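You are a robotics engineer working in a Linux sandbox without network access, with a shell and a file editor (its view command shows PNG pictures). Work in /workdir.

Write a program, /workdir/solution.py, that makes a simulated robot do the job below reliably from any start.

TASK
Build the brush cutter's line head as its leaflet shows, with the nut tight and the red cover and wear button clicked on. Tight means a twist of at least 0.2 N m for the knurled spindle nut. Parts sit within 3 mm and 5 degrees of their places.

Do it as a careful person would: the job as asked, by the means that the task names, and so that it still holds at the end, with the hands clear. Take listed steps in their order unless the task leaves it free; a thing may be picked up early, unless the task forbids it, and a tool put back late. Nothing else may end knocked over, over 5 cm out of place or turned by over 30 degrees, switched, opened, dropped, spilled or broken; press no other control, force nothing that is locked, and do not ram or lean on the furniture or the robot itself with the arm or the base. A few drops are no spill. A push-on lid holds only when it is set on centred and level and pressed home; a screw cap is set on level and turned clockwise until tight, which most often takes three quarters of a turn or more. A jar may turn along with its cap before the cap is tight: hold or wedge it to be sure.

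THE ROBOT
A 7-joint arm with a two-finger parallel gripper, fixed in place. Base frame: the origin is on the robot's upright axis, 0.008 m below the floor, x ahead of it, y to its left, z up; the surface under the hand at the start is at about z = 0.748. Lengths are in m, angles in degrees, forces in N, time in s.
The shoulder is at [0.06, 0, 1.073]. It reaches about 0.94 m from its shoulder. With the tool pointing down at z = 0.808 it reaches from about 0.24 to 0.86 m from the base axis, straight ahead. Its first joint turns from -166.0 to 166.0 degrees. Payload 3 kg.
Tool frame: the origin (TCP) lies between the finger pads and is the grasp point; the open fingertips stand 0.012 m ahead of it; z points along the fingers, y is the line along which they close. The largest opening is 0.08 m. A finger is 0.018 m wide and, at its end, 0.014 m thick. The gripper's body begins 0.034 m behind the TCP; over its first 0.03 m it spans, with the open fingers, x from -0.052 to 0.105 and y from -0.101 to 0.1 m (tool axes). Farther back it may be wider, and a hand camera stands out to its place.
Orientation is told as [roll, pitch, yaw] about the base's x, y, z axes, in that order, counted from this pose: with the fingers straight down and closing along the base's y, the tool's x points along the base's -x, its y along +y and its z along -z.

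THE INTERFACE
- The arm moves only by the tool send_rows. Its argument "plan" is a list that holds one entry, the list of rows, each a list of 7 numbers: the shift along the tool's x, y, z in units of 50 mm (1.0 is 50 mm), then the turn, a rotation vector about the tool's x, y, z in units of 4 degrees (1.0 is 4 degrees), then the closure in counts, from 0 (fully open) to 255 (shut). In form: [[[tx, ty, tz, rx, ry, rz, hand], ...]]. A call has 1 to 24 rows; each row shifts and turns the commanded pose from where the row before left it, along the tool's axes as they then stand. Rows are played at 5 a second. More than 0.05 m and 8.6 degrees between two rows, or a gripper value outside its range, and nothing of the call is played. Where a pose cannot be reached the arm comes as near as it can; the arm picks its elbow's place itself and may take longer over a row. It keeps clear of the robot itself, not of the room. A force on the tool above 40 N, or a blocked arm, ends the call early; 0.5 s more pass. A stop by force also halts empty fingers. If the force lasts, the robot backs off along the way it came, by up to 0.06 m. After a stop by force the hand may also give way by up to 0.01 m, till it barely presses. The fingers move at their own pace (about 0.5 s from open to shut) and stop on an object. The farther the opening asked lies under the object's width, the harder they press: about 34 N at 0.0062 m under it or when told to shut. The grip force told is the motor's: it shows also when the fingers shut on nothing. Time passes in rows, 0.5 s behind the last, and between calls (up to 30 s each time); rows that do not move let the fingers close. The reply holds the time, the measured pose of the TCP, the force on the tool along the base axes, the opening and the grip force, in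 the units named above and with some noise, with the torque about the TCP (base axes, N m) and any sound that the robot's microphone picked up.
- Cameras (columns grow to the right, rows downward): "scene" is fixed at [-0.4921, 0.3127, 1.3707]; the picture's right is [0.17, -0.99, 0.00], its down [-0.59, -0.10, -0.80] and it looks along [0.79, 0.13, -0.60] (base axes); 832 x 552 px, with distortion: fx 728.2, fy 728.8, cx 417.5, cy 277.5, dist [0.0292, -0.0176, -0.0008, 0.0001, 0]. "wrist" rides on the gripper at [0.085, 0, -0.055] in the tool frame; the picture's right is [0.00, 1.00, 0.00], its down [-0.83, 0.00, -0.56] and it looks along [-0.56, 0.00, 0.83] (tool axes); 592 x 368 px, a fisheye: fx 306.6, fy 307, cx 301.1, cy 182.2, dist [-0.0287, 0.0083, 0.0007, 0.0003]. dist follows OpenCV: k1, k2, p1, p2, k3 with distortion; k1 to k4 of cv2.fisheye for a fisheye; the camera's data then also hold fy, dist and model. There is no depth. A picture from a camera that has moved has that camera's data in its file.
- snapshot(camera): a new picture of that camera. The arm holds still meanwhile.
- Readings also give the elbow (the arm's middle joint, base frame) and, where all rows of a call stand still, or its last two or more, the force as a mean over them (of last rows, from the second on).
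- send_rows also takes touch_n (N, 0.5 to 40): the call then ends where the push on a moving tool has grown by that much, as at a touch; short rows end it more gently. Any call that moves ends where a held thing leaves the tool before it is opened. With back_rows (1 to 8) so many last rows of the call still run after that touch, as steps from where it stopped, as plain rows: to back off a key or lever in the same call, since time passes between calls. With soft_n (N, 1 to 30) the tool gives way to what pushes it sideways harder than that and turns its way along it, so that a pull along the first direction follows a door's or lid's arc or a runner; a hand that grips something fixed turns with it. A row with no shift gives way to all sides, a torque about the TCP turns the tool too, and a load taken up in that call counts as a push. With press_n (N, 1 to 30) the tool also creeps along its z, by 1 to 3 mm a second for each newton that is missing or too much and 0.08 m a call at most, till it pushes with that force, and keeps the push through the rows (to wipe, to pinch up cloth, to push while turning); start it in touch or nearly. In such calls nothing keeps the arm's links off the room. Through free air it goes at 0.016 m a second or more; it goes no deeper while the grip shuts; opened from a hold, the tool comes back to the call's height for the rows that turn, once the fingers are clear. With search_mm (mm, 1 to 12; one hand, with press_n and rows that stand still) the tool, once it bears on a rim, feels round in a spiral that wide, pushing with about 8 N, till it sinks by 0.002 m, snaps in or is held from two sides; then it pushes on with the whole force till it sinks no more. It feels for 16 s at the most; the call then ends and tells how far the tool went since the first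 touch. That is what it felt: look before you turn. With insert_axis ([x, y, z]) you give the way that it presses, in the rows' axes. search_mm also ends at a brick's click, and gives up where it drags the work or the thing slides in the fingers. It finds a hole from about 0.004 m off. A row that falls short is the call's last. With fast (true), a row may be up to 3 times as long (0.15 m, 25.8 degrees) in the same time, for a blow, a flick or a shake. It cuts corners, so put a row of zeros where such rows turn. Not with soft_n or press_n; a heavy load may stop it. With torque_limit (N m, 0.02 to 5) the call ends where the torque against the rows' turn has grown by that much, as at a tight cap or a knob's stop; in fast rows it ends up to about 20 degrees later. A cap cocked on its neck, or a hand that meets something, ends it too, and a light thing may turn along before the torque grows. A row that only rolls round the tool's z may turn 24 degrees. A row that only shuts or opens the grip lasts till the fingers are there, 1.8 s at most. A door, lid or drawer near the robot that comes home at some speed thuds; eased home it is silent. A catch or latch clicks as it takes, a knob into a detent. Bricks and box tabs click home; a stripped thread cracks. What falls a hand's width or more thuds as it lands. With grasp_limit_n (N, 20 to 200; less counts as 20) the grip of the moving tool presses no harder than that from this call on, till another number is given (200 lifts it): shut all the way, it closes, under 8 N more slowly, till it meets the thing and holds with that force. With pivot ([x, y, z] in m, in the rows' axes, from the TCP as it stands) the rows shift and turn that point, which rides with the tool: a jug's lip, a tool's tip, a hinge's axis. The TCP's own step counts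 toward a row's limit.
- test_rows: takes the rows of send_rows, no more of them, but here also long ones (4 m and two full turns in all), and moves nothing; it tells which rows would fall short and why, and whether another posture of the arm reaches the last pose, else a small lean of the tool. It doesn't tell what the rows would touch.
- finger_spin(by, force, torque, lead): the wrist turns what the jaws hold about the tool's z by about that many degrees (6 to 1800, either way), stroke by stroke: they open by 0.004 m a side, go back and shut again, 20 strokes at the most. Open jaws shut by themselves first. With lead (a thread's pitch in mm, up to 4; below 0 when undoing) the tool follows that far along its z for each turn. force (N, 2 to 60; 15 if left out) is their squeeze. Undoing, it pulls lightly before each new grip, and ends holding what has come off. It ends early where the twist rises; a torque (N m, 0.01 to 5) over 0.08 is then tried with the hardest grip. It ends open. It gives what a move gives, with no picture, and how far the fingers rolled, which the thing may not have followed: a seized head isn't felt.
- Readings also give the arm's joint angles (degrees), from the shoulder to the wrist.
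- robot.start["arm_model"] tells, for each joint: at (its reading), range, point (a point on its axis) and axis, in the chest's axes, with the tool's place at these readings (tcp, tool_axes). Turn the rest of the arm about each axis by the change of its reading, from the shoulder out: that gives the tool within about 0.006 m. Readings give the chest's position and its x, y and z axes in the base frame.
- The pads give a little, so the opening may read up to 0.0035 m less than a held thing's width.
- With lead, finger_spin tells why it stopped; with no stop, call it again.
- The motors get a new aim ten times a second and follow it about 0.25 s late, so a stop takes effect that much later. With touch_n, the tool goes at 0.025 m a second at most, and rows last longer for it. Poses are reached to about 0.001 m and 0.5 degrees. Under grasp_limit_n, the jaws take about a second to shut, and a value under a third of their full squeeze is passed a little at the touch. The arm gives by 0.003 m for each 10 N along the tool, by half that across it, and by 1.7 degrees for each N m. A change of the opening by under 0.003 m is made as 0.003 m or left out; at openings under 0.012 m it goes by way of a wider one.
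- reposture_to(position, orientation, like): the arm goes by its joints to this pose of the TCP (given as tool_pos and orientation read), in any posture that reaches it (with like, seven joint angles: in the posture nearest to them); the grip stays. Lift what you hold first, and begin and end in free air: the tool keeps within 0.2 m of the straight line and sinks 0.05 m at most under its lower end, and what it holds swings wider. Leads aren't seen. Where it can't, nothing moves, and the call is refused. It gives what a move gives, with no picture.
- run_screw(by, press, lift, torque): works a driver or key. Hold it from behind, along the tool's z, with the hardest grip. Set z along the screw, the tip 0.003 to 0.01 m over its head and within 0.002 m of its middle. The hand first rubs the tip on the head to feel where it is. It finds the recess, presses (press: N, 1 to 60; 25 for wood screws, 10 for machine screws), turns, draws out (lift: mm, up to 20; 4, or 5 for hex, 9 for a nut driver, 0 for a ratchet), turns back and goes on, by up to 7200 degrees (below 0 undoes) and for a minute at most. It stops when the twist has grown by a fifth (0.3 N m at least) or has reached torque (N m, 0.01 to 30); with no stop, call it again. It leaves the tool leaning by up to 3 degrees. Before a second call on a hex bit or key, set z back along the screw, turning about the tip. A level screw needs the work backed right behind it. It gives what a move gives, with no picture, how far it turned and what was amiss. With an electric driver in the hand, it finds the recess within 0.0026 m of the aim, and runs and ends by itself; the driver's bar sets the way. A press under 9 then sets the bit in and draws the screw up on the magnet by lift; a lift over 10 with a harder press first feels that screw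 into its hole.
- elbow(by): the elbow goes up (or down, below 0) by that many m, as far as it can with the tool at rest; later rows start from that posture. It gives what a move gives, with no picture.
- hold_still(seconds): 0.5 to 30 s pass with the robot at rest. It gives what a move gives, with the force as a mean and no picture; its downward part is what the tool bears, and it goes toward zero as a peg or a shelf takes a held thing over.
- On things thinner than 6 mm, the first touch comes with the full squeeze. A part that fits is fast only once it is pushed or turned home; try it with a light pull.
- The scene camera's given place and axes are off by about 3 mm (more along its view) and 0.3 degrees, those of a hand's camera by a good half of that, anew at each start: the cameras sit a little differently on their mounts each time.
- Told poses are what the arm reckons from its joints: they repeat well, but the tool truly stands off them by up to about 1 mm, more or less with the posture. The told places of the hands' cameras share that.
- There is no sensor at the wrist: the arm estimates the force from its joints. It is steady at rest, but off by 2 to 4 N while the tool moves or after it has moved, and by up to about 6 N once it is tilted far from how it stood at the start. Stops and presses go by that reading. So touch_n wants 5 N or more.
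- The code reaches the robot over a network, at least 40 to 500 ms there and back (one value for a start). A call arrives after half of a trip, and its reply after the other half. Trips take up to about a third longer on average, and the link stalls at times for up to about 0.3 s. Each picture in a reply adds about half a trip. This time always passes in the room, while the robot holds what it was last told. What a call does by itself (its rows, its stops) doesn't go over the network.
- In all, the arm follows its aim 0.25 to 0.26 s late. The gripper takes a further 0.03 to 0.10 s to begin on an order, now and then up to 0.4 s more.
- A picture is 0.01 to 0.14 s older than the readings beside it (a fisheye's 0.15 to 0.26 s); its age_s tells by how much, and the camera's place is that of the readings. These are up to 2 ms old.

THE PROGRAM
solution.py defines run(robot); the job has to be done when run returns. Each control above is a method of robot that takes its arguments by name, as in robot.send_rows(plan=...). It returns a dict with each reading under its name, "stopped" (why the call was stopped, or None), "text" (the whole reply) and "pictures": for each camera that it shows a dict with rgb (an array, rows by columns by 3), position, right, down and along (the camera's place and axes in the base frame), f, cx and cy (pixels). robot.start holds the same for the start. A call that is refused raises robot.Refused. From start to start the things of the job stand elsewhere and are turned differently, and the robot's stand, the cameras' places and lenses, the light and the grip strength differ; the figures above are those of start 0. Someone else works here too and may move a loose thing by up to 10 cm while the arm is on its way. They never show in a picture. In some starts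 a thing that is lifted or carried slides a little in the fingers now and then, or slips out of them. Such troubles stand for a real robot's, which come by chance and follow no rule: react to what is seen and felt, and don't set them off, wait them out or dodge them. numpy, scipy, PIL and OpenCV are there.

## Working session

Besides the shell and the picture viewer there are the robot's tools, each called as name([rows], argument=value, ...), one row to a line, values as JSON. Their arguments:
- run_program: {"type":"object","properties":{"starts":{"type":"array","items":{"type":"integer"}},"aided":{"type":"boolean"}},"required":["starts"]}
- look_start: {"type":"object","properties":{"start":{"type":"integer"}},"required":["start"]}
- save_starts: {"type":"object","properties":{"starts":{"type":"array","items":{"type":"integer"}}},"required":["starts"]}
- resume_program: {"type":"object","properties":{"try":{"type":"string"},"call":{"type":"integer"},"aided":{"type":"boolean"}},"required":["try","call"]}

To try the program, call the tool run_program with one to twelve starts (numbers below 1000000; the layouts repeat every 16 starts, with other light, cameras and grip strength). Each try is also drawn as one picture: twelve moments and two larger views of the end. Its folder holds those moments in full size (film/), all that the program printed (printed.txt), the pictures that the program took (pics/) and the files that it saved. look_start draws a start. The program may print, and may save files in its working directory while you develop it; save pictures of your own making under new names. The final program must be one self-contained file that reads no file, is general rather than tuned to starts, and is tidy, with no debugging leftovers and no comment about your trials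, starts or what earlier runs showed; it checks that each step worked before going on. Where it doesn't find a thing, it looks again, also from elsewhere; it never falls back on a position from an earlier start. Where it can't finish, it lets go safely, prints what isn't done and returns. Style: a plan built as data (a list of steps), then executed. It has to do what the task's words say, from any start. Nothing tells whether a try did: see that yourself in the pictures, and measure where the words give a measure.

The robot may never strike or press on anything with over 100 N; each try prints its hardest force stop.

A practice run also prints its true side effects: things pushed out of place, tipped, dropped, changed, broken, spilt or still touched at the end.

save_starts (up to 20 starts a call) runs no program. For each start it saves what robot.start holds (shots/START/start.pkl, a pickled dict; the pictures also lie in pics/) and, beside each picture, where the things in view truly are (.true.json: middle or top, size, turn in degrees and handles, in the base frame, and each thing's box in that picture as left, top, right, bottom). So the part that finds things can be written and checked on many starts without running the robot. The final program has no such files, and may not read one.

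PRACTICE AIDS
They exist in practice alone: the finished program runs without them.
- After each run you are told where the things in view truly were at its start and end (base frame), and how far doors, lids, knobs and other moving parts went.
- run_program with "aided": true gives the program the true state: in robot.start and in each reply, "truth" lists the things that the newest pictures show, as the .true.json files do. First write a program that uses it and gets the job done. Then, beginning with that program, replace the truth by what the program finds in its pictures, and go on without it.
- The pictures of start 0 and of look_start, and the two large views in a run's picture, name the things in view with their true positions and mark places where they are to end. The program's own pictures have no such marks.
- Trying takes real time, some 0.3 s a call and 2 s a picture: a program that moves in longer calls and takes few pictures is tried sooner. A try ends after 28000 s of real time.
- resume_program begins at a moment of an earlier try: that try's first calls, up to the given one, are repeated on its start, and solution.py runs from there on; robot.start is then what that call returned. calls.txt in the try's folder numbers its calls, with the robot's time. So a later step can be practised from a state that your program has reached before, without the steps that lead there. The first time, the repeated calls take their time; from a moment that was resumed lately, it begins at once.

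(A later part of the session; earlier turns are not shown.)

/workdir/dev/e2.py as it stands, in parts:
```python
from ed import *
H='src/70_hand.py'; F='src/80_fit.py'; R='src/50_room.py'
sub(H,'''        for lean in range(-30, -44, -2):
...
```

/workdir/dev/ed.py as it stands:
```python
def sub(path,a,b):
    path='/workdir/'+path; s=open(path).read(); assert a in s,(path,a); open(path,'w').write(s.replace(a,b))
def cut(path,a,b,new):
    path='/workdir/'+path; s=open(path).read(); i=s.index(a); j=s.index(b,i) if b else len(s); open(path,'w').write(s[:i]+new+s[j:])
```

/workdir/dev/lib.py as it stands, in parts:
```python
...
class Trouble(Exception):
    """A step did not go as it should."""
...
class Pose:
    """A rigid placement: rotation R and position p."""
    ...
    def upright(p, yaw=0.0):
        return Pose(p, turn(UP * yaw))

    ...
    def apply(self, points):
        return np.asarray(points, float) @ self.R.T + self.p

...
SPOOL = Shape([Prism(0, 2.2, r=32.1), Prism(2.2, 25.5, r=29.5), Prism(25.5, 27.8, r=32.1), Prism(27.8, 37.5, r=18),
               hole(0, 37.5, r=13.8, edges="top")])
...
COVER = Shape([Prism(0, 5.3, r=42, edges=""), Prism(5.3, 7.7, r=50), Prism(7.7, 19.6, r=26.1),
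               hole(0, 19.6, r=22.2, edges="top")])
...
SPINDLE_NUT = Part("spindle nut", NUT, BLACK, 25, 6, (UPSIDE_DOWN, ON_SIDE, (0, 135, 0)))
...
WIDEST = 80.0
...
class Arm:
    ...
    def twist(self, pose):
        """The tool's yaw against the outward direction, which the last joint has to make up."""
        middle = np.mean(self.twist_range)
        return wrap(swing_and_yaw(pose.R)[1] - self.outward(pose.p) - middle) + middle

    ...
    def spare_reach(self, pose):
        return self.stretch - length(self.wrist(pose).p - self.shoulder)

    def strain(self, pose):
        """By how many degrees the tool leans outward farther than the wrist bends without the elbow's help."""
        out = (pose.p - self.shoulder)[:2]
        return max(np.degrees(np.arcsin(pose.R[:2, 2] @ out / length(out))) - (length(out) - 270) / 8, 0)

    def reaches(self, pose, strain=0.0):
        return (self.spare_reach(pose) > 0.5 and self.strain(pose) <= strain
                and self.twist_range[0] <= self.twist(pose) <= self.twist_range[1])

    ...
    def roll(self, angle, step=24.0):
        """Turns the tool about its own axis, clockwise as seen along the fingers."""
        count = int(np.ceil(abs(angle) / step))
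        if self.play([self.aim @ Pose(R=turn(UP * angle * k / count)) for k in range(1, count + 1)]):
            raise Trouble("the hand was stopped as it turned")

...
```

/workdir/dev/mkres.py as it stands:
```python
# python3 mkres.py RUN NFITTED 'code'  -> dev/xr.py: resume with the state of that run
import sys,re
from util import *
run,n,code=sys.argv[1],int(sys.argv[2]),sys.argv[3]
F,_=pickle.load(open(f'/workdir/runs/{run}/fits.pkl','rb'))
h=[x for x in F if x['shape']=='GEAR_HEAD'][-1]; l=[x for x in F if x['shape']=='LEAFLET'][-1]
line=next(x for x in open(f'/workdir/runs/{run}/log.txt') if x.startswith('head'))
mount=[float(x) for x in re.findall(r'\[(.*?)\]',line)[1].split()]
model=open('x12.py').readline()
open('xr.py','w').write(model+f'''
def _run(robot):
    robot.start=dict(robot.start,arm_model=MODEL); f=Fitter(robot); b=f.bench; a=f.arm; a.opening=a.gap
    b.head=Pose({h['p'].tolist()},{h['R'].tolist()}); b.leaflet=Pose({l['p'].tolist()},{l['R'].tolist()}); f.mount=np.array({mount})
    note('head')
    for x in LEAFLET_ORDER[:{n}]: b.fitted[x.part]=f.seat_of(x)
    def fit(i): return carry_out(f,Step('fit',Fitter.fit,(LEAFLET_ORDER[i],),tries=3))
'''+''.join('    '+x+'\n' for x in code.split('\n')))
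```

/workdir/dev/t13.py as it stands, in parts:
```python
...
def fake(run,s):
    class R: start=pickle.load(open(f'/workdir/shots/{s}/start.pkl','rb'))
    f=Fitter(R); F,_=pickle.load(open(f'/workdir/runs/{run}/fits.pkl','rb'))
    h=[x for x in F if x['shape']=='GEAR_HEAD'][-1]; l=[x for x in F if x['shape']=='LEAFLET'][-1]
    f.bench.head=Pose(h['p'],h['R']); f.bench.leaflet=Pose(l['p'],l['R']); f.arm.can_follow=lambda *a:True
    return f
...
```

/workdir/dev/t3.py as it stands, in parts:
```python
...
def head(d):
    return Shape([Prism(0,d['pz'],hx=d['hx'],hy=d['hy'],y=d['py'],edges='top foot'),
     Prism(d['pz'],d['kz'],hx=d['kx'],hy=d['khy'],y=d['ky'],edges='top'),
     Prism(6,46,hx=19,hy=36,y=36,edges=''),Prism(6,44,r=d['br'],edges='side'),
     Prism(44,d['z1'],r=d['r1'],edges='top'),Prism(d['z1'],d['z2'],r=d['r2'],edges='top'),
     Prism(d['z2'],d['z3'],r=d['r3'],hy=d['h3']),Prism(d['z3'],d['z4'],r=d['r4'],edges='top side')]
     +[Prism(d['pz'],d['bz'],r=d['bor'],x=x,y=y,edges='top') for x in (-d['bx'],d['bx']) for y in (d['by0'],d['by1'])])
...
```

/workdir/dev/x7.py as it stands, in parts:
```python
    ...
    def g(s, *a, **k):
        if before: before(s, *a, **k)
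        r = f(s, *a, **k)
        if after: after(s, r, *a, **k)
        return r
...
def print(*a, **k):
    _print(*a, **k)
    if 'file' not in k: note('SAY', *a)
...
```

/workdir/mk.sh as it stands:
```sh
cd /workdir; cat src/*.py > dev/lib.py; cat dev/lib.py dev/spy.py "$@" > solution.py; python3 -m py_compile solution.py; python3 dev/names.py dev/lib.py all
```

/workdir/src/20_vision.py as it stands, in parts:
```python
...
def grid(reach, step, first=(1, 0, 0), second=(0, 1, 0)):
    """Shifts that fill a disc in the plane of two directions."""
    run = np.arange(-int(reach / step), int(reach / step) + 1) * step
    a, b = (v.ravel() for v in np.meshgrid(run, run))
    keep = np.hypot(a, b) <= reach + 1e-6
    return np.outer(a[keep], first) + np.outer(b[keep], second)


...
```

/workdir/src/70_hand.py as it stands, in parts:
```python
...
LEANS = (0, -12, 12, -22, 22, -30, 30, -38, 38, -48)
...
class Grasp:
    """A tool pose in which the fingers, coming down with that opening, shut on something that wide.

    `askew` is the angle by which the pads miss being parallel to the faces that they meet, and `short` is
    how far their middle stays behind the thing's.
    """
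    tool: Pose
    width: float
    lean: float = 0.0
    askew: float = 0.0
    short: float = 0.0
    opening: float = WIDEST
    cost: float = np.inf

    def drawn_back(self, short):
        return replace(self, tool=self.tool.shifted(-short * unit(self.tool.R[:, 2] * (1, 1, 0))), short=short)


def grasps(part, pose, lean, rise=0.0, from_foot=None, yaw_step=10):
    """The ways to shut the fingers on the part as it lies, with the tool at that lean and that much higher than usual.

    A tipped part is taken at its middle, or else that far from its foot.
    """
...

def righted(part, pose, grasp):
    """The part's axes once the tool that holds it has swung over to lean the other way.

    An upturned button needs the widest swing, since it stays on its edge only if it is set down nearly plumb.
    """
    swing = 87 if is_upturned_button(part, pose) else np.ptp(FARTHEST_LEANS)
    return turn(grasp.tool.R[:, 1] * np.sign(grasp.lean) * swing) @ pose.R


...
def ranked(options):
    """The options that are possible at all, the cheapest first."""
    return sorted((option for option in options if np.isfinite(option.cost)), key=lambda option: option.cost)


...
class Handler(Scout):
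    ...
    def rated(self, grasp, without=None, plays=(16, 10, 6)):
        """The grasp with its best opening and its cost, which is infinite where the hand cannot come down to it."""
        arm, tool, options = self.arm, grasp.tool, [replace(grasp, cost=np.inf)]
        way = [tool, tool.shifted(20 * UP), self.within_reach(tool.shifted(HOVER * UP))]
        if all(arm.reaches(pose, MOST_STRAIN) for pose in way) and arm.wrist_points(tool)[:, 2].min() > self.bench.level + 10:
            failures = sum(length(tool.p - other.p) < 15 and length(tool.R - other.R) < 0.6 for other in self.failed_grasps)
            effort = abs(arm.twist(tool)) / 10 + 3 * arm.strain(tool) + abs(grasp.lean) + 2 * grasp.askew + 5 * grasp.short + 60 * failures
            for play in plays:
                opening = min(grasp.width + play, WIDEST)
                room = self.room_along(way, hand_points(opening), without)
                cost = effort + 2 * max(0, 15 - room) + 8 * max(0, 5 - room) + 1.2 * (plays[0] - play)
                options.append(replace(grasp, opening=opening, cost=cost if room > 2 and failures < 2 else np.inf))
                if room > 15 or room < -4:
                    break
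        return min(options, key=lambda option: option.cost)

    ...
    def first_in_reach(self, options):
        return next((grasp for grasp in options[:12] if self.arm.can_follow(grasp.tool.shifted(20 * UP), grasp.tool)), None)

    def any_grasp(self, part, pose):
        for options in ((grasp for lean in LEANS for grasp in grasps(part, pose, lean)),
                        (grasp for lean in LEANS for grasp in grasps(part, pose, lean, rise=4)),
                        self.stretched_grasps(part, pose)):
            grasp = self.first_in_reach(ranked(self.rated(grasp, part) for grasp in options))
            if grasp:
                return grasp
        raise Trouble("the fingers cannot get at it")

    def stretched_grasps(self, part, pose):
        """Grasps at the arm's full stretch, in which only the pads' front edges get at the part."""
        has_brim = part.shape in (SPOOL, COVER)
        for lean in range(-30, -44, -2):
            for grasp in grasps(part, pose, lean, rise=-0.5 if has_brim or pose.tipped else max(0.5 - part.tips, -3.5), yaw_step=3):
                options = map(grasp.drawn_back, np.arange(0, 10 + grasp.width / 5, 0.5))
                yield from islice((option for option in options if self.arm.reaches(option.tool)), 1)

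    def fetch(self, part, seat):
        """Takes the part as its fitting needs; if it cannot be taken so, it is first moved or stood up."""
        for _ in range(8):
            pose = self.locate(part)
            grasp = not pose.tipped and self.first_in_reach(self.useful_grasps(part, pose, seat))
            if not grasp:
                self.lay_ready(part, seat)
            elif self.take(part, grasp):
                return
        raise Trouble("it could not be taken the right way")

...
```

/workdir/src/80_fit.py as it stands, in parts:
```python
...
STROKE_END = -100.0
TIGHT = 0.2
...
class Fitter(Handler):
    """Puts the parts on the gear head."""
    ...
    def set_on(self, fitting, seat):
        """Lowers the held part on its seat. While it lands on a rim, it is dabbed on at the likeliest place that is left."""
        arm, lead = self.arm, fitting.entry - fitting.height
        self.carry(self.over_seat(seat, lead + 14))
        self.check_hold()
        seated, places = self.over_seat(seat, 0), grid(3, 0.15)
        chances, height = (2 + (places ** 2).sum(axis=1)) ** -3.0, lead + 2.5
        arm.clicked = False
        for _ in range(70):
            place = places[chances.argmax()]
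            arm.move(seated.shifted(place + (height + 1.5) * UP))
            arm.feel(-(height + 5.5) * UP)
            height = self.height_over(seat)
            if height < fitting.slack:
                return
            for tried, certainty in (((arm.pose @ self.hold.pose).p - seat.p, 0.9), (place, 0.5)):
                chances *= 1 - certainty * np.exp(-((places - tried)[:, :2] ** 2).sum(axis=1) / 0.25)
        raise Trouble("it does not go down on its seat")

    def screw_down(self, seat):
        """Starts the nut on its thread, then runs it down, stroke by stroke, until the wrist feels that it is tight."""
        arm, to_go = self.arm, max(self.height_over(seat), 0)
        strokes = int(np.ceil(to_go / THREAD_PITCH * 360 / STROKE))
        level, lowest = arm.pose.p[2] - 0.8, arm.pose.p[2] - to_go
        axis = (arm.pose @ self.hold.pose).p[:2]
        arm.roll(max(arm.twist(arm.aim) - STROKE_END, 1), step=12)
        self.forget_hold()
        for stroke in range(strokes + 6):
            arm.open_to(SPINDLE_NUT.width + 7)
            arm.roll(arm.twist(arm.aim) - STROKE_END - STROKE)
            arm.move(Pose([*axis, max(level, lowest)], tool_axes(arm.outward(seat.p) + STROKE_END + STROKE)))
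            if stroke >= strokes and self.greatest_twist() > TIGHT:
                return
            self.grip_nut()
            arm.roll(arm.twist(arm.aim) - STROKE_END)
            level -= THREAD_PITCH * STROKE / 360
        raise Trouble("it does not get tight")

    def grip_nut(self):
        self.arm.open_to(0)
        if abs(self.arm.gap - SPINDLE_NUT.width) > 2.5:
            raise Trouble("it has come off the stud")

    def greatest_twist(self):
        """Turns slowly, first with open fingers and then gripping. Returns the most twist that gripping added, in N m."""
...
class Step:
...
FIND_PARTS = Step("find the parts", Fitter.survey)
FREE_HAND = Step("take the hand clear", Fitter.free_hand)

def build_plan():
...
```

resume_program(try="035_start109", call=182, aided=true)

```text
start 109: the program ran to its end; ended at 770 s after 457 calls; force stops 1, the hardest at 40 N; side effects: line head nut is still touched; picture: runs/039_start109/film.png
truly, at the start (base frame, m): grass cup middle [0.074, 0.468, 0.754], turned -60.0 degrees; drive plate middle [-0.047, 0.427, 0.754], turned -156.0 degrees; spool housing middle [0.259, 0.442, 0.766], turned 175.0 degrees; line eyelet middle [-0.071, 0.658, 0.757], turned -172.0 degrees; line eyelet middle [-0.005, 0.507, 0.757], turned 16.0 degrees; bump spring middle [0.529, 0.543, 0.758], turned -18.0 degrees; wound line spool middle [0.476, 0.445, 0.767], turned -87.0 degrees; bump knob middle [0.071, 0.633, 0.762], turned 139.0 degrees; knurled spindle nut middle [0.367, 0.505, 0.759], turned 157.0 degrees; spool cover middle [0.395, 0.655, 0.758], turned 70.0 degrees; wear button middle [0.114, 0.544, 0.755], turned -10.0 degrees
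truly, at the end (base frame, m): spool housing middle [0.227, 0.584, 0.831], turned 180.0 degrees; line eyelet middle [-0.071, 0.658, 0.757], turned -172.0 degrees; line eyelet middle [-0.005, 0.507, 0.757], turned 16.0 degrees; bump spring middle [0.529, 0.543, 0.758], turned -18.0 degrees; wound line spool middle [0.476, 0.445, 0.767], turned -87.0 degrees; bump knob middle [0.071, 0.633, 0.762], turned 139.0 degrees; knurled spindle nut middle [0.227, 0.585, 0.828], turned -165.0 degrees; spool cover middle [0.395, 0.655, 0.758], turned 70.0 degrees; wear button middle [0.114, 0.544, 0.755], turned -10.0 degrees; line head leaflet middle [0.173, 0.839, 0.881], turned 1.0 degrees; cylinder head middle [0.652, 0.59, 0.762], turned -1.0 degrees; base gasket middle [0.635, 0.46, 0.764], turned -1.0 degrees
```

```bash
cd /workdir; grep "^M" runs/039_start109/log.txt | awk '{printf "%s:%s/%s/%s g%s l%s | ", $2,$4,$6,$8,$10,$12; if(NR%4==0) print ""}'
```

```text
0:0.04/0.03/0.00 g31.6 l0.10 | 1:0.17/0.17/0.01 g31.6 l0.10 | 2:-0.03/-0.03/0.01 g31.6 l-0.10 | 3:-0.02/-0.04/0.01 g31.6 l0.20 | 
4:0.04/0.02/0.02 g31.6 l0.20 | 5:0.03/0.04/0.01 g31.6 l0.20 | 6:0.00/-0.01/0.01 g31.6 l0.20 | 7:-0.05/-0.04/0.01 g31.6 l-0.20 | 
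8:-0.04/-0.02/0.01 g31.6 l0.00 | 9:0.02/0.00/0.01 g31.6 l0.00 | 10:0.02/0.01/0.01 g31.6 l0.00 | 11:-0.04/-0.01/0.01 g31.6 l0.00 | 
12:0.03/0.04/0.01 g31.6 l0.10 | 13:0.07/0.09/0.01 g31.6 l0.30 | 14:0.09/0.06/0.01 g31.6 l0.10 | 15:0.10/0.09/0.00 g31.6 l0.10 | 
16:0.22/0.03/0.03 g24.9 l-0.30 | 17:0.05/-0.04/0.07 g24.9 l0.00 | 18:0.07/-0.05/0.06 g24.6 l-0.30 | 19:0.18/0.02/0.04 g24.6 l0.00 | 
20:0.28/0.15/0.05 g24.6 l-0.30 | 21:0.36/0.20/0.05 g24.6 l0.10 | 22:0.39/0.19/0.02 g24.6 l0.30 | 23:0.40/0.24/0.04 g24.6 l0.40 | 
24:0.45/0.29/0.06 g24.9 l0.40 | 25:0.53/0.37/0.05 g24.9 l0.30 | 26:0.49/0.36/0.07 g24.9 l0.20 | 27:0.33/0.21/0.06 g24.9 l0.20 | 
28:0.28/0.12/0.05 g25.2 l0.10 | 29:0.24/0.08/0.03 g25.2 l0.30 | 30:0.22/0.12/0.08 g25.2 l0.10 | 31:0.27/0.10/0.05 g25.2 l0.00 | 
32:0.18/0.01/0.04 g25.2 l0.10 | 33:0.12/0.00/0.06 g25.2 l-0.10 | 34:0.14/0.02/0.05 g25.2 l-0.10 | 35:0.25/0.08/0.05 g25.2 l-0.20 | 
36:0.08/-0.00/0.06 g24.9 l0.10 | 37:-0.03/-0.09/0.04 g24.9 l-0.10 | 38:0.12/-0.09/0.04 g24.9 l-0.20 | 39:0.00/-0.12/0.05 g24.6 l-0.20 | 
40:0.09/-0.06/0.06 g24.6 l0.00 | 41:0.23/-0.01/0.09 g24.6 l-0.20 | 42:0.23/0.06/0.12 g24.6 l-0.00 | 43:0.30/0.13/0.11 g24.6 l0.30 | 
44:0.32/0.10/0.12 g24.6 l0.40 | 45:0.31/0.11/0.07 g24.9 l0.20 | 46:0.34/0.12/0.11 g24.9 l0.40 | 47:0.31/0.07/0.09 g24.9 l-0.10 | 
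48:0.36/0.11/0.11 g25.2 l0.10 | 49:0.20/0.14/0.07 g25.2 l0.20 | 50:0.28/0.07/0.13 g25.2 l0.20 | 51:0.16/0.09/0.07 g25.2 l0.30 | 
52:0.29/0.04/0.11 g25.2 l0.20 | 53:0.30/0.10/0.12 g25.2 l0.10 | 54:0.21/0.03/0.11 g25.2 l-0.00 | 55:0.25/0.02/0.06 g25.2 l-0.20 | 
56:0.16/-0.07/0.09 g24.9 l-0.00 | 57:0.06/-0.14/0.07 g24.9 l-0.30 | 58:0.09/-0.15/0.07 g24.9 l-0.00 | 59:0.11/-0.11/0.08 g24.6 l-0.30 | 
60:0.11/-0.04/0.09 g24.6 l-0.00 | 61:0.17/0.03/0.11 g24.6 l-0.00 | 62:0.35/0.21/0.07 g24.6 l0.10 | 63:0.32/0.12/0.07 g24.6 l0.30 | 
64:0.44/0.28/0.08 g24.6 l0.20 | 65:0.42/0.20/0.11 g24.9 l0.50 | 66:0.34/0.05/0.05 g24.9 l0.10 | 67:0.19/0.03/0.08 g24.9 l0.30 | 
68:0.37/0.12/0.09 g24.9 l0.10 | 69:0.42/0.15/0.10 g25.2 l0.20 | 70:0.11/0.03/0.12 g25.2 l0.30 | 71:0.09/0.00/0.09 g25.2 l0.10 | 
72:0.23/0.11/0.09 g25.2 l0.10 | 73:0.21/0.14/0.03 g25.2 l-0.00 | 74:0.10/0.07/0.07 g25.2 l-0.00 | 75:0.29/-0.01/0.11 g25.2 l-0.10 | 
```

```bash
cd /workdir; for b in 019 021 030 035 036 038; do python3 dev/sum.py $b; done | grep -o " p[0-9]\+" | sort | uniq -c | tr '\n' ' '; grep -h DROP runs/0[123]*/log.txt | cut -c6- | tr '\n' ';'; cd dev; cat > e3.py <<'E'
from ed import *
H='src/70_hand.py'; F='src/80_fit.py'
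sub(F,'''            if stroke >= strokes and self.greatest_twist() > TIGHT:
                return
            self.grip_nut()
            arm.roll(arm.twist(arm.aim) - STROKE_END)
''','''            tight = stroke >= strokes and self.greatest_twist() > TIGHT
            self.grip_nut()
            arm.roll(arm.twist(arm.aim) - STROKE_END)
            if tight:
                return
''')
sub(F,'for _ in range(70):','for _ in range(40):')
sub(H,'''    `askew` is the angle by which the pads miss being parallel to the faces that they meet, and `short` is
    how far their middle stays behind the thing's.
''','''    `askew` is the angle by which the pads miss being parallel to the faces that they meet. The middle between
    them stays `short` of the thing's and lies `aside` of it.
''')
sub(H,'''    short: float = 0.0
''','''    short: float = 0.0
    aside: float = 0.0
''')
sub(H,''' short=short)
''',''' short=short)

    def moved_aside(self, share):
        """The grasp off centre by that share of what the open fingers allow; one of them then pushes the thing to the other."""
        aside = share * ((WIDEST - self.width) / 2 - 1.5)
        return replace(self, tool=self.tool @ Pose((0, aside, 0)), aside=abs(aside))
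''')
sub(H,'''            effort = abs(arm.twist(tool)) / 10 + 3 * arm.strain(tool) + abs(grasp.lean) + 2 * grasp.askew + 5 * grasp.short + 60 * failures
''','''            effort = abs(arm.twist(tool)) / 10 + 3 * arm.strain(tool) + abs(grasp.lean)
            risk = 2 * grasp.askew + 5 * grasp.short + 2 * grasp.aside + 60 * failures
''')
sub(H,'opening = min(grasp.width + play, WIDEST)','opening = min(grasp.width + 2 * grasp.aside + play, WIDEST)')
sub(H,'cost = effort + 2 * max','cost = effort + risk + 2 * max')
cut(H,'    def any_grasp(','    def fetch(','''    def any_grasp(self, part, pose):
        """The best grasp of the plainest kind that the hand can get to."""
        for shares in ((0,), (-1, -0.5, 0.5, 1)):
            for options in (leaning_grasps(part, pose, LEANS, 0, shares), leaning_grasps(part, pose, LEANS, 4, shares),
                            self.stretched_grasps(part, pose, shares)):
                grasp = self.first_in_reach(ranked(self.rated(grasp, part) for grasp in options))
                if grasp:
                    return grasp
        raise Trouble("the fingers cannot get at it")

    def stretched_grasps(self, part, pose, shares):
        """Grasps at the arm's full stretch, in which only the pads' front edges get at the part."""
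        has_brim = part.shape in (SPOOL, COVER)
        rise = -0.5 if has_brim or pose.tipped else max(0.5 - part.tips, -3.5)
        for grasp in leaning_grasps(part, pose, range(-30, -44, -2), rise, shares, yaw_step=3):
            if -25 < self.arm.spare_reach(grasp.tool) < 25:
                options = map(grasp.drawn_back, np.arange(0, 10 + grasp.width / 5, 0.5))
                yield from islice((option for option in options if self.arm.reaches(option.tool)), 1)

''')
sub(H,'''def righted(''','''def leaning_grasps(part, pose, leans, rise, shares, yaw_step=10):
    return (grasp.moved_aside(share) for lean in leans for grasp in grasps(part, pose, lean, rise, yaw_step=yaw_step)
            for share in shares if grasp.width < WIDEST - 3)


def righted(''')
E
python3 e3.py; cd ..; sh mk.sh dev/x7.py; cd dev; cat > t32.py <<'E'
from t13 import *
f=fake('035_start108',12); b=f.bench
for x,y in ((-252,273),(-255,273),(-250,250),(-245,220),(-235,200),(-220,230),(-200,200)):
    pose=Pose.upright(b.head.apply((x,y,0))); b.loose[SPINDLE_NUT]=pose; t=time.time()
    try: g=f.any_grasp(SPINDLE_NUT,pose); print(x,y,g.lean,round(f.arm.twist(g.tool)),g.short,g.aside,g.opening,g.cost,time.time()-t)
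    except Trouble as e: print(x,y,e,time.time()-t)
E
python3 t32.py
```

```text
     41  p2       1  p22      15  p3       1  p30       1  p39       5  p4       1  p45       2  p5       1  p52       2  p7       3  p70       1  p9 grass cup [  25. -200.   43.];first eyelet [-44.   1. 119.];drive plate [ -55. -127.   44.];first eyelet [-106.   33.  119.];spool housing [-122.    1.   44.];second eyelet [-12.   5. 115.];second eyelet [-159.    5.   49.];second eyelet [-146.  -62.   52.];bump spring [  60. -106.   44.];spool cover [281.  34.  44.];grass cup [-211.   14.   44.];spool cover [ 42. -96. 170.];bump spring [ -81. -105.   44.];unused local seat in press_home
-252 273 -42 140 13.0 26.0 80.0 186.54775397269827 23.035053253173828
-255 273 -42 143 10.5 26.0 80.0 179.71655799700014 21.822619915008545
-250 250 -42 142 2.0 0.0 41.0 74.83891886067572 4.581903696060181
-245 220 22 -39 0.0 0.0 41.0 25.944502540092266 1.282625436782837
-235 200 12 -29 0.0 0.0 41.0 15.326206441766882 1.2618513107299805
-220 230 38 -48 0.0 0.0 41.0 42.769570216407324 1.3594763278961182
-200 200 22 -66 0.0 0.0 41.0 59.356864163858425 1.2099502086639404
```

```bash
cd /workdir/dev; grep -m1 "pic 37" ../runs/035_start108/log.txt; python3 mkres.py 035_start108 2 'f.survey()
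carry_out(f,Step("keep",Fitter.keep_in_reach,(LEAFLET_ORDER[3],),tries=2))
f.look_at(b.loose[SPINDLE_NUT].p,200)'; cd ..; sh mk.sh dev/x7.py dev/xr.py
```

```text
#101 pic 37
unused local seat in press_home
```

resume_program(try="035_start108", call=101, aided=true)

```text
start 108: the program ran to its end; ended at 347 s after 46 calls; force stops 0; side effects: none; picture: runs/040_start108/film.png
truly, at the start (base frame, m): grass cup middle [0.642, 0.193, 0.745], turned -175.0 degrees; drive plate middle [0.622, 0.463, 0.745], turned 57.0 degrees; spool housing middle [0.43, 0.491, 0.757], turned -35.0 degrees; line eyelet middle [0.401, 0.356, 0.748], turned 152.0 degrees; line eyelet middle [0.292, 0.382, 0.748], turned -53.0 degrees; bump spring middle [0.559, 0.085, 0.749], turned -128.0 degrees; wound line spool middle [0.49, 0.36, 0.758], turned -67.0 degrees; bump knob middle [0.469, 0.227, 0.753], turned 125.0 degrees; knurled spindle nut middle [0.591, 0.603, 0.75], turned 23.0 degrees; spool cover middle [0.762, 0.112, 0.749], turned 112.0 degrees; wear button middle [0.685, -0.014, 0.746], turned 122.0 degrees
truly, at the end (base frame, m): grass cup middle [0.613, 0.313, 0.795], turned 167.0 degrees; drive plate middle [0.613, 0.313, 0.798], turned -49.0 degrees; spool housing middle [0.43, 0.491, 0.757], turned -35.0 degrees; line eyelet middle [0.401, 0.356, 0.748], turned 152.0 degrees; line eyelet middle [0.292, 0.382, 0.748], turned -53.0 degrees; bump spring middle [0.559, 0.085, 0.749], turned -128.0 degrees; wound line spool middle [0.49, 0.36, 0.758], turned -67.0 degrees; bump knob middle [0.469, 0.227, 0.753], turned 125.0 degrees; knurled spindle nut middle [0.551, 0.469, 0.75], turned -172.0 degrees; spool cover middle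 [0.762, 0.112, 0.749], turned 112.0 degrees; wear button middle [0.685, -0.014, 0.746], turned 122.0 degrees; line head leaflet middle [0.85, 0.47, 0.871], turned -46.0 degrees
```

```bash
cd /workdir; sed -n '/TAKE/,$p' runs/040_start108/log.txt | cut -c1-220 | head -24
```

```text
TAKE spindle nut [-251.  271.    0.] tilt 0 lean -42 twist 140 w 25 cost 171
#30 316s  plan=19 [636.6, 653.4, 812.0] [-0.1, 42.0, -171.0] F [2.0, -0.7, -1.9] Tz 0.19 g 79.9 0
#31 pic 15
#32 317s  plan=2 [636.8, 655.9, 780.2] [-0.1, 41.9, -171.0] F [0.8, 0.2, -0.5] Tz 0.15 g 79.9 0
#33 320s  plan=8 touch_n=8 [635.1, 654.7, 756.8] [-0.2, 41.8, -171.0] F [0.8, -0.8, -1.9] Tz 0.16 g 79.9 0
#34 321s  plan=1 [635.1, 654.8, 756.9] [-0.2, 41.8, -171.0] F [1.1, -0.7, -1.8] Tz 0.17 g 24.8 28
#35 pic 16
  bias 16 0.66 [ 0.66  0.39 -2.76 -0.   -0.01 -0.  ] true [-0.5  0.6 -0.8] 2
#36 test_rows every row is in reach
#37 323s  plan=5 [635.2, 654.3, 801.4] [-0.2, 41.8, -171.0] F [1.4, 1.3, -2.4] Tz -0.06 g 24.8 28
#38 326s  plan=10 [609.4, 599.7, 800.9] [-14.6, 0.2, 120.1] F [-0.8, -0.9, -1.9] Tz 0.16 g 24.8 28
#39 332s  plan=24 [541.5, 450.4, 802.2] [0.0, 41.9, -10.7] F [3.4, -2.2, -1.5] Tz -0.17 g 24.8 29
#40 333s  plan=4 [560.9, 468.4, 800.9] [0.0, 41.9, -10.7] F [2.1, -2.0, -1.0] Tz -0.16 g 24.8 28
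#41 336s  plan=8 touch_n=6 [560.4, 468.2, 770.6] [0.0, 41.9, -10.7] F [3.1, -3.2, -2.3] Tz -0.1 g 24.8 28
#42 340s  plan=19 touch_n=5 [561.4, 467.8, 756.5] [-0.1, 42.0, -10.7] F [3.5, -1.8, 0.0] Tz -0.07 g 24.5 28 stopped in row 18: touch
#43 341s  plan=1 [561.4, 467.8, 756.5] [-0.1, 42.0, -10.7] F [3.4, -1.8, -0.4] Tz -0.08 g 40.5 0
#44 342s  plan=3 [561.6, 468.2, 787.1] [0.0, 41.9, -10.7] F [0.7, -2.1, -0.7] Tz -0.21 g 40.5 0
#45 347s  plan=14 [530.2, 452.6, 850.2] [-0.1, 0.1, 44.1] F [0.3, -1.4, -0.4] Tz -0.16 g 40.5 0
#46 pic 17
```

```bash
cd /workdir; for b in 019 021 030 035 036 038; do python3 dev/sum.py $b | grep -E " p[0-9]{2}" | sed "s/^/$b /" | grep -oE "^[0-9]+ [0-9]+:|.{22} p[0-9]{2}" | tr '\n' ' '; echo; done; cat src/10_shapes.py src/20_vision.py
```

```text
019 10: t does not go down on! p45 
021 1: ould not be taken! eye p30 

035 101: t does not go down on! p70 035 111: 0 !it does not click.! p39 t !it does not click.! p52 t !it does not click.! p22 

038 119: t does not go down on! p70 t does not go down on! p70 
# ---------------------------------------------------------------- shapes

@dataclass
class Prism:
    """An upright disc from z0 to z1, trimmed to |x| <= hx and |y| <= hy. It is added or cut away."""
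    z0: float
    z1: float
    r: float = 999.0
    hx: float = 999.0
    hy: float = 999.0
    x: float = 0.0
    y: float = 0.0
    taper: float = 0.0
    cut: bool = False
    edges: str = "top foot side"

    def radius(self, z):
        return self.r - self.taper * (z - self.z0) / (self.z1 - self.z0)

    def holds(self, q):
        x, y, z = q[..., 0] - self.x, q[..., 1] - self.y, q[..., 2]
        return ((z >= self.z0) & (z <= self.z1) & (np.abs(x) <= self.hx) & (np.abs(y) <= self.hy)
                & (x * x + y * y <= self.radius(z) ** 2))

    def outline(self, z, spacing):
        """Points and tangents of the cross section at height z."""
        r = self.radius(z)
        a = np.linspace(0, 2 * np.pi, 4 * int(max(4, np.pi * r / 2 / spacing)), endpoint=False)
        points, tangents = [np.c_[r * np.cos(a), r * np.sin(a)]], [np.c_[-np.sin(a), np.cos(a)]]
        for across, along, axis in ((self.hx, self.hy, np.array([0.0, 1.0])), (self.hy, self.hx, np.array([1.0, 0.0]))):
            if across < r:
                reach = min(along, np.sqrt(r * r - across * across)) - 0.6
                run = np.linspace(-reach, reach, int(2 * reach / spacing) + 2)
                for side in (-across, across):
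                    points.append(run[:, None] * axis + side * axis[::-1])
                    tangents.append(np.tile(axis, (len(run), 1)))
        points, tangents = np.vstack(points), np.vstack(tangents)
        keep = (np.abs(points) <= (self.hx, self.hy)).all(axis=1)
        count = keep.sum()
        return np.c_[points[keep] + (self.x, self.y), np.full(count, z)], np.c_[tangents[keep], np.zeros(count)]

    def uprights(self, eye, spacing):
        """Points on the upright edges seen from eye: a box's corners or a cylinder's flanks."""
        if self.r > np.hypot(self.hx, self.hy):
            feet = np.array([(sx * self.hx, sy * self.hy) for sx in (-1, 1) for sy in (-1, 1)])
        else:
            sight = eye[:2] - (self.x, self.y)
            if self.taper or length(sight) < 1.1 * self.r:
                return NO_POINTS
            a = np.arctan2(sight[1], sight[0]) + np.arccos(self.r / length(sight)) * np.array([-1, 1])
            feet = self.r * np.c_[np.cos(a), np.sin(a)]
            feet = feet[(np.abs(feet) <= (self.hx, self.hy)).all(axis=1)]
        heights = np.arange(self.z0 + 1, self.z1 - 0.9, spacing)
        return np.array([(x + self.x, y + self.y, z) for x, y in feet for z in heights]).reshape(-1, 3)


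class Shape:
    """A solid made of prisms, with the edges that a camera can see on it. Tipped over, it may look like another."""

    def __init__(self, prisms, spacing=2.0, keyed=False, marks=(), when_tipped=None):
        self.prisms, self.spacing, self.keyed, self.when_tipped = prisms, spacing, keyed, when_tipped or self
        rims = [p.outline(z, spacing) for p in prisms for z, word in ((p.z0, "foot"), (p.z1, "top")) if word in p.edges]
        points, tangents = (np.vstack(column) for column in zip(*rims))
        keep = self.on_crease(points, tangents)
        self.points, self.tangents = (np.vstack(column) for column in zip((points[keep], tangents[keep]), *marks))
        self.rims = np.vstack([p.outline(z, spacing)[0] for p in prisms if not p.cut for z in (p.z0, p.z1)])
        self.bounds = np.array([self.rims.min(axis=0), self.rims.max(axis=0)])
        self.height = self.bounds[1, 2]
        self.radius = float(np.linalg.norm(self.rims[:, :2], axis=1).max())

    def middle(self, pose):
        return pose.apply(UP * self.height / 2)

    def lowest(self, pose):
        return float(pose.apply(self.rims)[:, 2].min())

    def resting(self, place, axes):
        """The pose in which the shape, turned that way, has its middle over the place and touches its level."""
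        turned = Pose(R=axes)
        return turned.shifted(place - (*self.middle(turned)[:2], self.lowest(turned)))

    def holds(self, q):
        inside = np.zeros(q.shape[:-1], bool)
        for prism in self.prisms:
            inside = inside & ~prism.holds(q) if prism.cut else inside | prism.holds(q)
        return inside

    def filled_around(self, points, tangents):
        """How many of twelve probes round each edge point lie in the solid."""
        first = np.cross(tangents, (0.0, 0.001, 1.0))
        first /= np.linalg.norm(first, axis=1, keepdims=True)
        a = np.radians(np.arange(15, 360, 30))[:, None, None]
        return self.holds(points + 0.3 * (np.cos(a) * first + np.sin(a) * np.cross(tangents, first))).sum(axis=0)

    def on_crease(self, points, tangents):
        return ~np.isin(self.filled_around(points, tangents), (0, 6, 12))

    def hides(self, points, eye):
        """Whether the solid stands between each point and the eye."""
        rays = eye - points + 1e-9
        lengths = np.linalg.norm(rays, axis=1)
        rays /= lengths[:, None]
        bounds = (self.bounds[:, None] - points) / rays
        enter, leave = np.maximum(bounds.min(axis=0).max(axis=1), 0.7), np.minimum(bounds.max(axis=0).min(axis=1), lengths)
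        hidden = enter < leave
        steps = np.linspace(enter[hidden], leave[hidden], 40)[..., None]
        hidden[hidden] = self.holds((points[hidden] + steps * rays[hidden]).astype(np.float32)).any(axis=0)
        return hidden

    def edges_from(self, eye):
        """Points and tangents of the edges in sight of eye, all in the shape's own frame."""
        sides = np.vstack([NO_POINTS] + [p.uprights(eye, self.spacing) for p in self.prisms if "side" in p.edges])
        along = np.tile(UP, (len(sides), 1))
        real = ~np.isin(self.filled_around(sides, along), (0, 12))
        points, tangents = np.vstack([self.points, sides[real]]), np.vstack([self.tangents, along[real]])
        seen = ~self.hides(points, eye)
        return points[seen], tangents[seen]


def hole(z0, z1, edges="top foot", **size):
    return Prism(z0, z1, cut=True, edges=edges, **size)


def bore_mark(x, z, r):
    """Points and tangents of a circle on the face at x."""
    a = np.radians(np.arange(0, 360, 10))
    return np.c_[np.full(len(a), x), r * np.cos(a), z + r * np.sin(a)], np.c_[0 * a, -np.sin(a), np.cos(a)]


# ---------------------------------------------------------------- seeing

def sample(image, uv):
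    """Bilinear values of an image at pixel positions of any array shape."""
    grid = uv.reshape(-1, uv.shape[-2], 2).astype(np.float32)
    values = cv2.remap(image, grid, None, cv2.INTER_LINEAR, borderMode=cv2.BORDER_REPLICATE)
    return values.reshape(uv.shape[:-1] + image.shape[2:])


def unscreened(points, eye, screens):
    """Which of the points none of the (shape, pose) pairs hides from the eye."""
    free = np.ones(len(points), bool)
    for screen, place in screens:
        free &= ~screen.hides(place.local(points), place.local(eye))
    return free


class View:
    """One picture with its camera. `screens` are (shape, pose) pairs that may hide what is sought."""

    def __init__(self, picture, mount=None, screens=()):
        self.picture, self.screens = picture, list(screens)
        self.rgb = np.ascontiguousarray(picture["rgb"], np.uint8)
        axes = np.array([picture["right"], picture["down"], picture["along"]], float).T
        self.told = Pose(1000 * np.array(picture["position"]), Rotation.from_matrix(axes).as_matrix())
        self.remount(np.zeros(6) if mount is None else mount)
        r, g, b = cv2.split(np.log(cv2.GaussianBlur(self.rgb.astype(np.float32), (0, 0), 0.7) + 25))
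        self.tone = cv2.merge([(r + g + b) / 3, 1.2 * (r - b), 1.2 * (g - (r + b) / 2)])
        self.fields = {}

    def remount(self, mount):
        self.pose = self.told @ Pose().nudged(mount)

    def project(self, points, pose=None):
        q = (pose or self.pose).local(points)
        lens, k = self.picture, self.picture["dist"]
        x, y, z = q[..., 0], q[..., 1], q[..., 2]
        if lens["model"] == "fisheye":
            r = np.hypot(x, y) + 1e-9
            angle = np.arctan2(r, z)
            scale = angle * np.polyval([k[3], k[2], k[1], k[0], 1], angle * angle) / r
            u, v = x * scale, y * scale
        else:
            x, y = np.clip(x / np.maximum(z, 1), -1, 1), np.clip(y / np.maximum(z, 1), -1, 1)
            r2 = x * x + y * y
            scale = np.polyval([k[4], k[1], k[0], 1], r2)
            u = x * scale + 2 * k[2] * x * y + k[3] * (r2 + 2 * x * x)
            v = y * scale + 2 * k[3] * x * y + k[2] * (r2 + 2 * y * y)
        return np.stack([lens["cx"] + lens["f"] * u, lens["cy"] + lens["fy"] * v], axis=-1)

    def onto_level(self, uv, z):
        """Where the ray through a pixel meets the level z."""
        lens = self.picture
        matrix = np.array([[lens["f"], 0, lens["cx"]], [0, lens["fy"], lens["cy"]], [0, 0, 1]])
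        undistort = cv2.fisheye.undistortPoints if lens["model"] == "fisheye" else cv2.undistortPoints
        flat = undistort(np.array([[uv]], float), matrix, np.array(lens["dist"], float))
        ray = self.pose.R @ np.append(flat.ravel(), 1)
        return self.pose.p + ray * (z - self.pose.p[2]) / min(ray[2], -1e-3)

    def shows(self, uv, margin=4):
        rows, columns = self.rgb.shape[:2]
        u, v = uv[..., 0], uv[..., 1]
        inside = (u > margin) & (v > margin) & (u < columns - 1 - margin) & (v < rows - 1 - margin)
        if self.picture["model"] == "fisheye":
            inside &= np.hypot(u - self.picture["cx"], v - self.picture["cy"]) < 0.51 * columns
        return inside

    def sees(self, points):
        return self.shows(self.project(points), 10) & unscreened(points, self.pose.p, self.screens)

    def busyness(self):
        """From 0 on the plain bench top to 1 on sharp detail."""
        energy = sum((cv2.Sobel(self.tone, cv2.CV_32F, dx, 1 - dx, ksize=5, scale=1 / 128) ** 2).sum(axis=2) for dx in (0, 1))
        return energy / (energy + 12 * np.median(energy) + 2e-4)

    def colour_of(self, middle, radius):
        """Colour of a thing against the bench top round it."""
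        a = np.radians(np.arange(0, 360, 6))
        around = sample(self.tone, self.project(middle + (radius + 25) * np.c_[np.cos(a), np.sin(a), 0 * a]))
        lighter = around[around[:, 0] >= np.percentile(around[:, 0], 30)]
        return np.median(sample(self.tone, self.project(middle + grid(0.8 * radius, radius / 8))), axis=0) - np.median(lighter, axis=0)

    def field(self, blur):
        """Edge direction at each pixel as a doubled-angle vector whose length is near 1 on a clear edge."""
        if blur not in self.fields:
            tone = cv2.GaussianBlur(self.tone, (0, 0), blur)
            gx, gy = (cv2.Sobel(tone, cv2.CV_32F, dx, 1 - dx, scale=0.125) for dx in (1, 0))
            xx, yy, xy = (gx * gx).sum(axis=2), (gy * gy).sum(axis=2), (gx * gy).sum(axis=2)
            energy = xx + yy
            level = 0.5 * energy + cv2.GaussianBlur(energy, (0, 0), 2.5 + blur) + 6 * np.median(energy) + 1e-4
            self.fields[blur] = cv2.merge([(xx - yy) / level, 2 * xy / level])
        return self.fields[blur]

    def edges(self, shape, pose):
        """The edges in sight: points in the shape's frame, their pixels and their normals in the picture."""
        points, tangents = (shape.when_tipped if pose.tipped else shape).edges_from(pose.local(self.pose.p))
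        world = pose.apply(points)
        uv = self.project(world)
        along = self.project(pose.apply(points + 0.1 * tangents)) - uv
        size = np.linalg.norm(along, axis=1)
        keep = self.shows(uv) & (size > 0.03 * self.picture["f"] / length(pose.p - self.pose.p))
        keep[keep] = unscreened(world[keep], self.pose.p, self.screens)
        along = along[keep] / size[keep, None]
        return points[keep], uv[keep], np.c_[-along[:, 1], along[:, 0]]

    def agreement(self, uv, normals, blur):
        """How well the picture's edges run as the normals say, per point, from -1 to 1."""
        doubled = np.c_[normals[:, 0] ** 2 - normals[:, 1] ** 2, 2 * normals[:, 0] * normals[:, 1]]
        return (sample(self.field(blur), uv) * doubled.astype(np.float32)).sum(axis=-1)

    def nearest_edges(self, uv, normals, reach):
        """Distance in pixels, along each normal, to the likeliest edge, and a weight for it."""
        steps = np.arange(-reach - 1.0, reach + 1.01, 0.5)
        line = uv[:, None] + steps[None, :, None] * normals[:, None]
        aside = normals[:, None, ::-1] * (1, -1)
        profile = sum(sample(self.tone, line + k * aside) for k in (-1, 0, 1)) / 3
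        slope = np.linalg.norm(profile[:, 2:] - profile[:, :-2], axis=2)
        left, mid, right = slope[:, :-2], slope[:, 1:-1], slope[:, 2:]
        steps = steps[2:-2]
        merit = np.sqrt(mid) * ((mid >= left) & (mid > right)) * np.exp(-(steps / reach) ** 2)
        at = (np.arange(len(uv)), merit.argmax(axis=1))
        between = 0.25 * (right[at] - left[at]) / np.maximum(2 * mid[at] - left[at] - right[at], 1e-6)
        weight = (merit[at] > 0) * mid[at] ** 2 / (mid[at] ** 2 + 0.04 ** 2)
        return steps[at[1]] + np.clip(between, -0.25, 0.25), weight


def match(shape, pose, views, blur=0.6):
    """Mean agreement of the shape's edges with the pictures: about 0 for chance, over 0.4 for a good fit."""
    found = [view.agreement(uv, normals, blur) for view in views
             for _, uv, normals in [view.edges(shape, pose)] if len(uv)]
    return float(sum(map(np.sum, found)) / max(sum(map(len, found)), 40))


def weakest_match(shape, pose, view):
    """The match in the direction in which it is poorest; a mere straight line gets about 0."""
    _, uv, normals = view.edges(shape, pose)
    agreement = view.agreement(uv, normals, 0.6) if len(uv) else 0
    return float(np.linalg.eigvals(np.linalg.solve(normals.T @ normals + np.eye(2), normals.T * agreement @ normals)).real.min())


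def sweep(shape, poses, views, shifts, blur):
    """The best of all given poses under all given shifts, with its mean agreement."""
    best = (-1.0, poses[0])
    for pose in poses:
        total, count = np.zeros(len(shifts)), 0
        for view in views:
            points, uv, normals = view.edges(shape, pose)
            if len(uv):
                thin = slice(None, None, 1 + len(uv) // 200)
                world = pose.apply(points[thin])
                rates = np.stack([view.project(world + axis) - uv[thin] for axis in np.eye(3)])
                total += view.agreement(uv[thin] + np.tensordot(shifts, rates, 1), normals[thin], blur).sum(axis=1)
                count += len(world)
        if count and total.max() / count > best[0]:
            best = (total.max() / count, pose.shifted(shifts[total.argmax()]))
    return best


def grid(reach, step, first=(1, 0, 0), second=(0, 1, 0)):
    """Shifts that fill a disc in the plane of two directions."""
    run = np.arange(-int(reach / step), int(reach / step) + 1) * step
    a, b = (v.ravel() for v in np.meshgrid(run, run))
    keep = np.hypot(a, b) <= reach + 1e-6
    return np.outer(a[keep], first) + np.outer(b[keep], second)


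def edge_equations(shape, pose, view, reach):
    """Weighted linear equations for a nudge of the pose (first six columns) and of the camera (last six)."""
    points, uv, normals = view.edges(shape, pose)
    if not len(uv):
        return np.zeros((0, 12)), np.zeros(0), np.zeros(0)
    offsets, weights = view.nearest_edges(uv, normals, reach)
    moved = [view.project(pose.nudged(step).apply(points)) for step in 0.01 * np.eye(6)]
    moved += [view.project(pose.apply(points), view.pose @ Pose().nudged(step)) for step in 0.01 * np.eye(6)]
    return ((np.array(moved) - uv) * normals).sum(axis=2).T / 0.01, offsets, weights


def robust_solve(rates, offsets, weights, reach, spread, drift):
    """Least squares that discounts outliers; each unknown, with its drift so far, is held to its spread."""
    answer, prior = np.zeros(rates.shape[1]), 1 / np.asarray(spread, float) ** 2
    for scale in (reach, reach / 2, reach / 3, reach / 3):
        trust = weights / (1 + ((offsets - rates @ answer) / scale) ** 2) ** 2
        answer = np.linalg.solve((rates.T * trust) @ rates + np.diag(prior), (rates.T * trust) @ offsets - prior * drift)
    return answer


def refine(shape, pose, views, spread, axes=np.eye(3), reaches=(4, 3, 2, 2)):
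    """Fits the pose to the pictures. `spread` tells how free it is along and about the given axes."""
    basis, drift = np.kron(np.eye(2), axes), np.zeros(6)
    for reach in reaches:
        rates, offsets, weights = (np.concatenate(c) for c in zip(*(edge_equations(shape, pose, v, reach) for v in views)))
        step = robust_solve(rates[:, :6] @ basis, offsets, weights, reach, spread, drift)
        pose, drift = pose.nudged(basis @ step), drift + step
    return pose
```

```bash
cd /workdir/dev; python3 - <<'E'
from ed import *
sub('src/80_fit.py','Step("take the hand clear", Fitter.free_hand)','Step("take the hand clear", Fitter.free_hand, needed=False)')
sub('src/20_vision.py','''def grid(reach, step, first=(1, 0, 0), second=(0, 1, 0)):
    """Shifts that fill a disc in the plane of two directions."""''','''def grid(reach, step):
    """Level shifts that fill a disc."""''')
sub('src/20_vision.py','''    keep = np.hypot(a, b) <= reach + 1e-6
    return np.outer(a[keep], first) + np.outer(b[keep], second)''','''    return np.c_[a, b, np.zeros(len(a))][np.hypot(a, b) <= reach + 1e-6]''')
E
cd ..; grep -n "[^h]grid(" src/*.py | cut -c1-60,200- | wc -l; grep -n "[^h]grid([^()]*,[^()]*," src/*.py; sh mk.sh dev/x7.py; cat src/*.py > solution.py; python3 -c "
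import solution as s; print(s.grid(10,10), len(s.build_plan()))"; grep -n -i -E "open\(|truth|start [0-9]|trial|debug|pickle" solution.py; awk '{ if (length($0)>m) m=length($0) } END {print m, NR}' solution.py; cp solution.py dev/final_v1.py
```

```text
15
unused local seat in press_home
[[  0. -10.   0.]
 [-10.   0.   0.]
 [  0.   0.   0.]
 [ 10.   0.   0.]
 [  0.  10.   0.]] 24
151 1666
```

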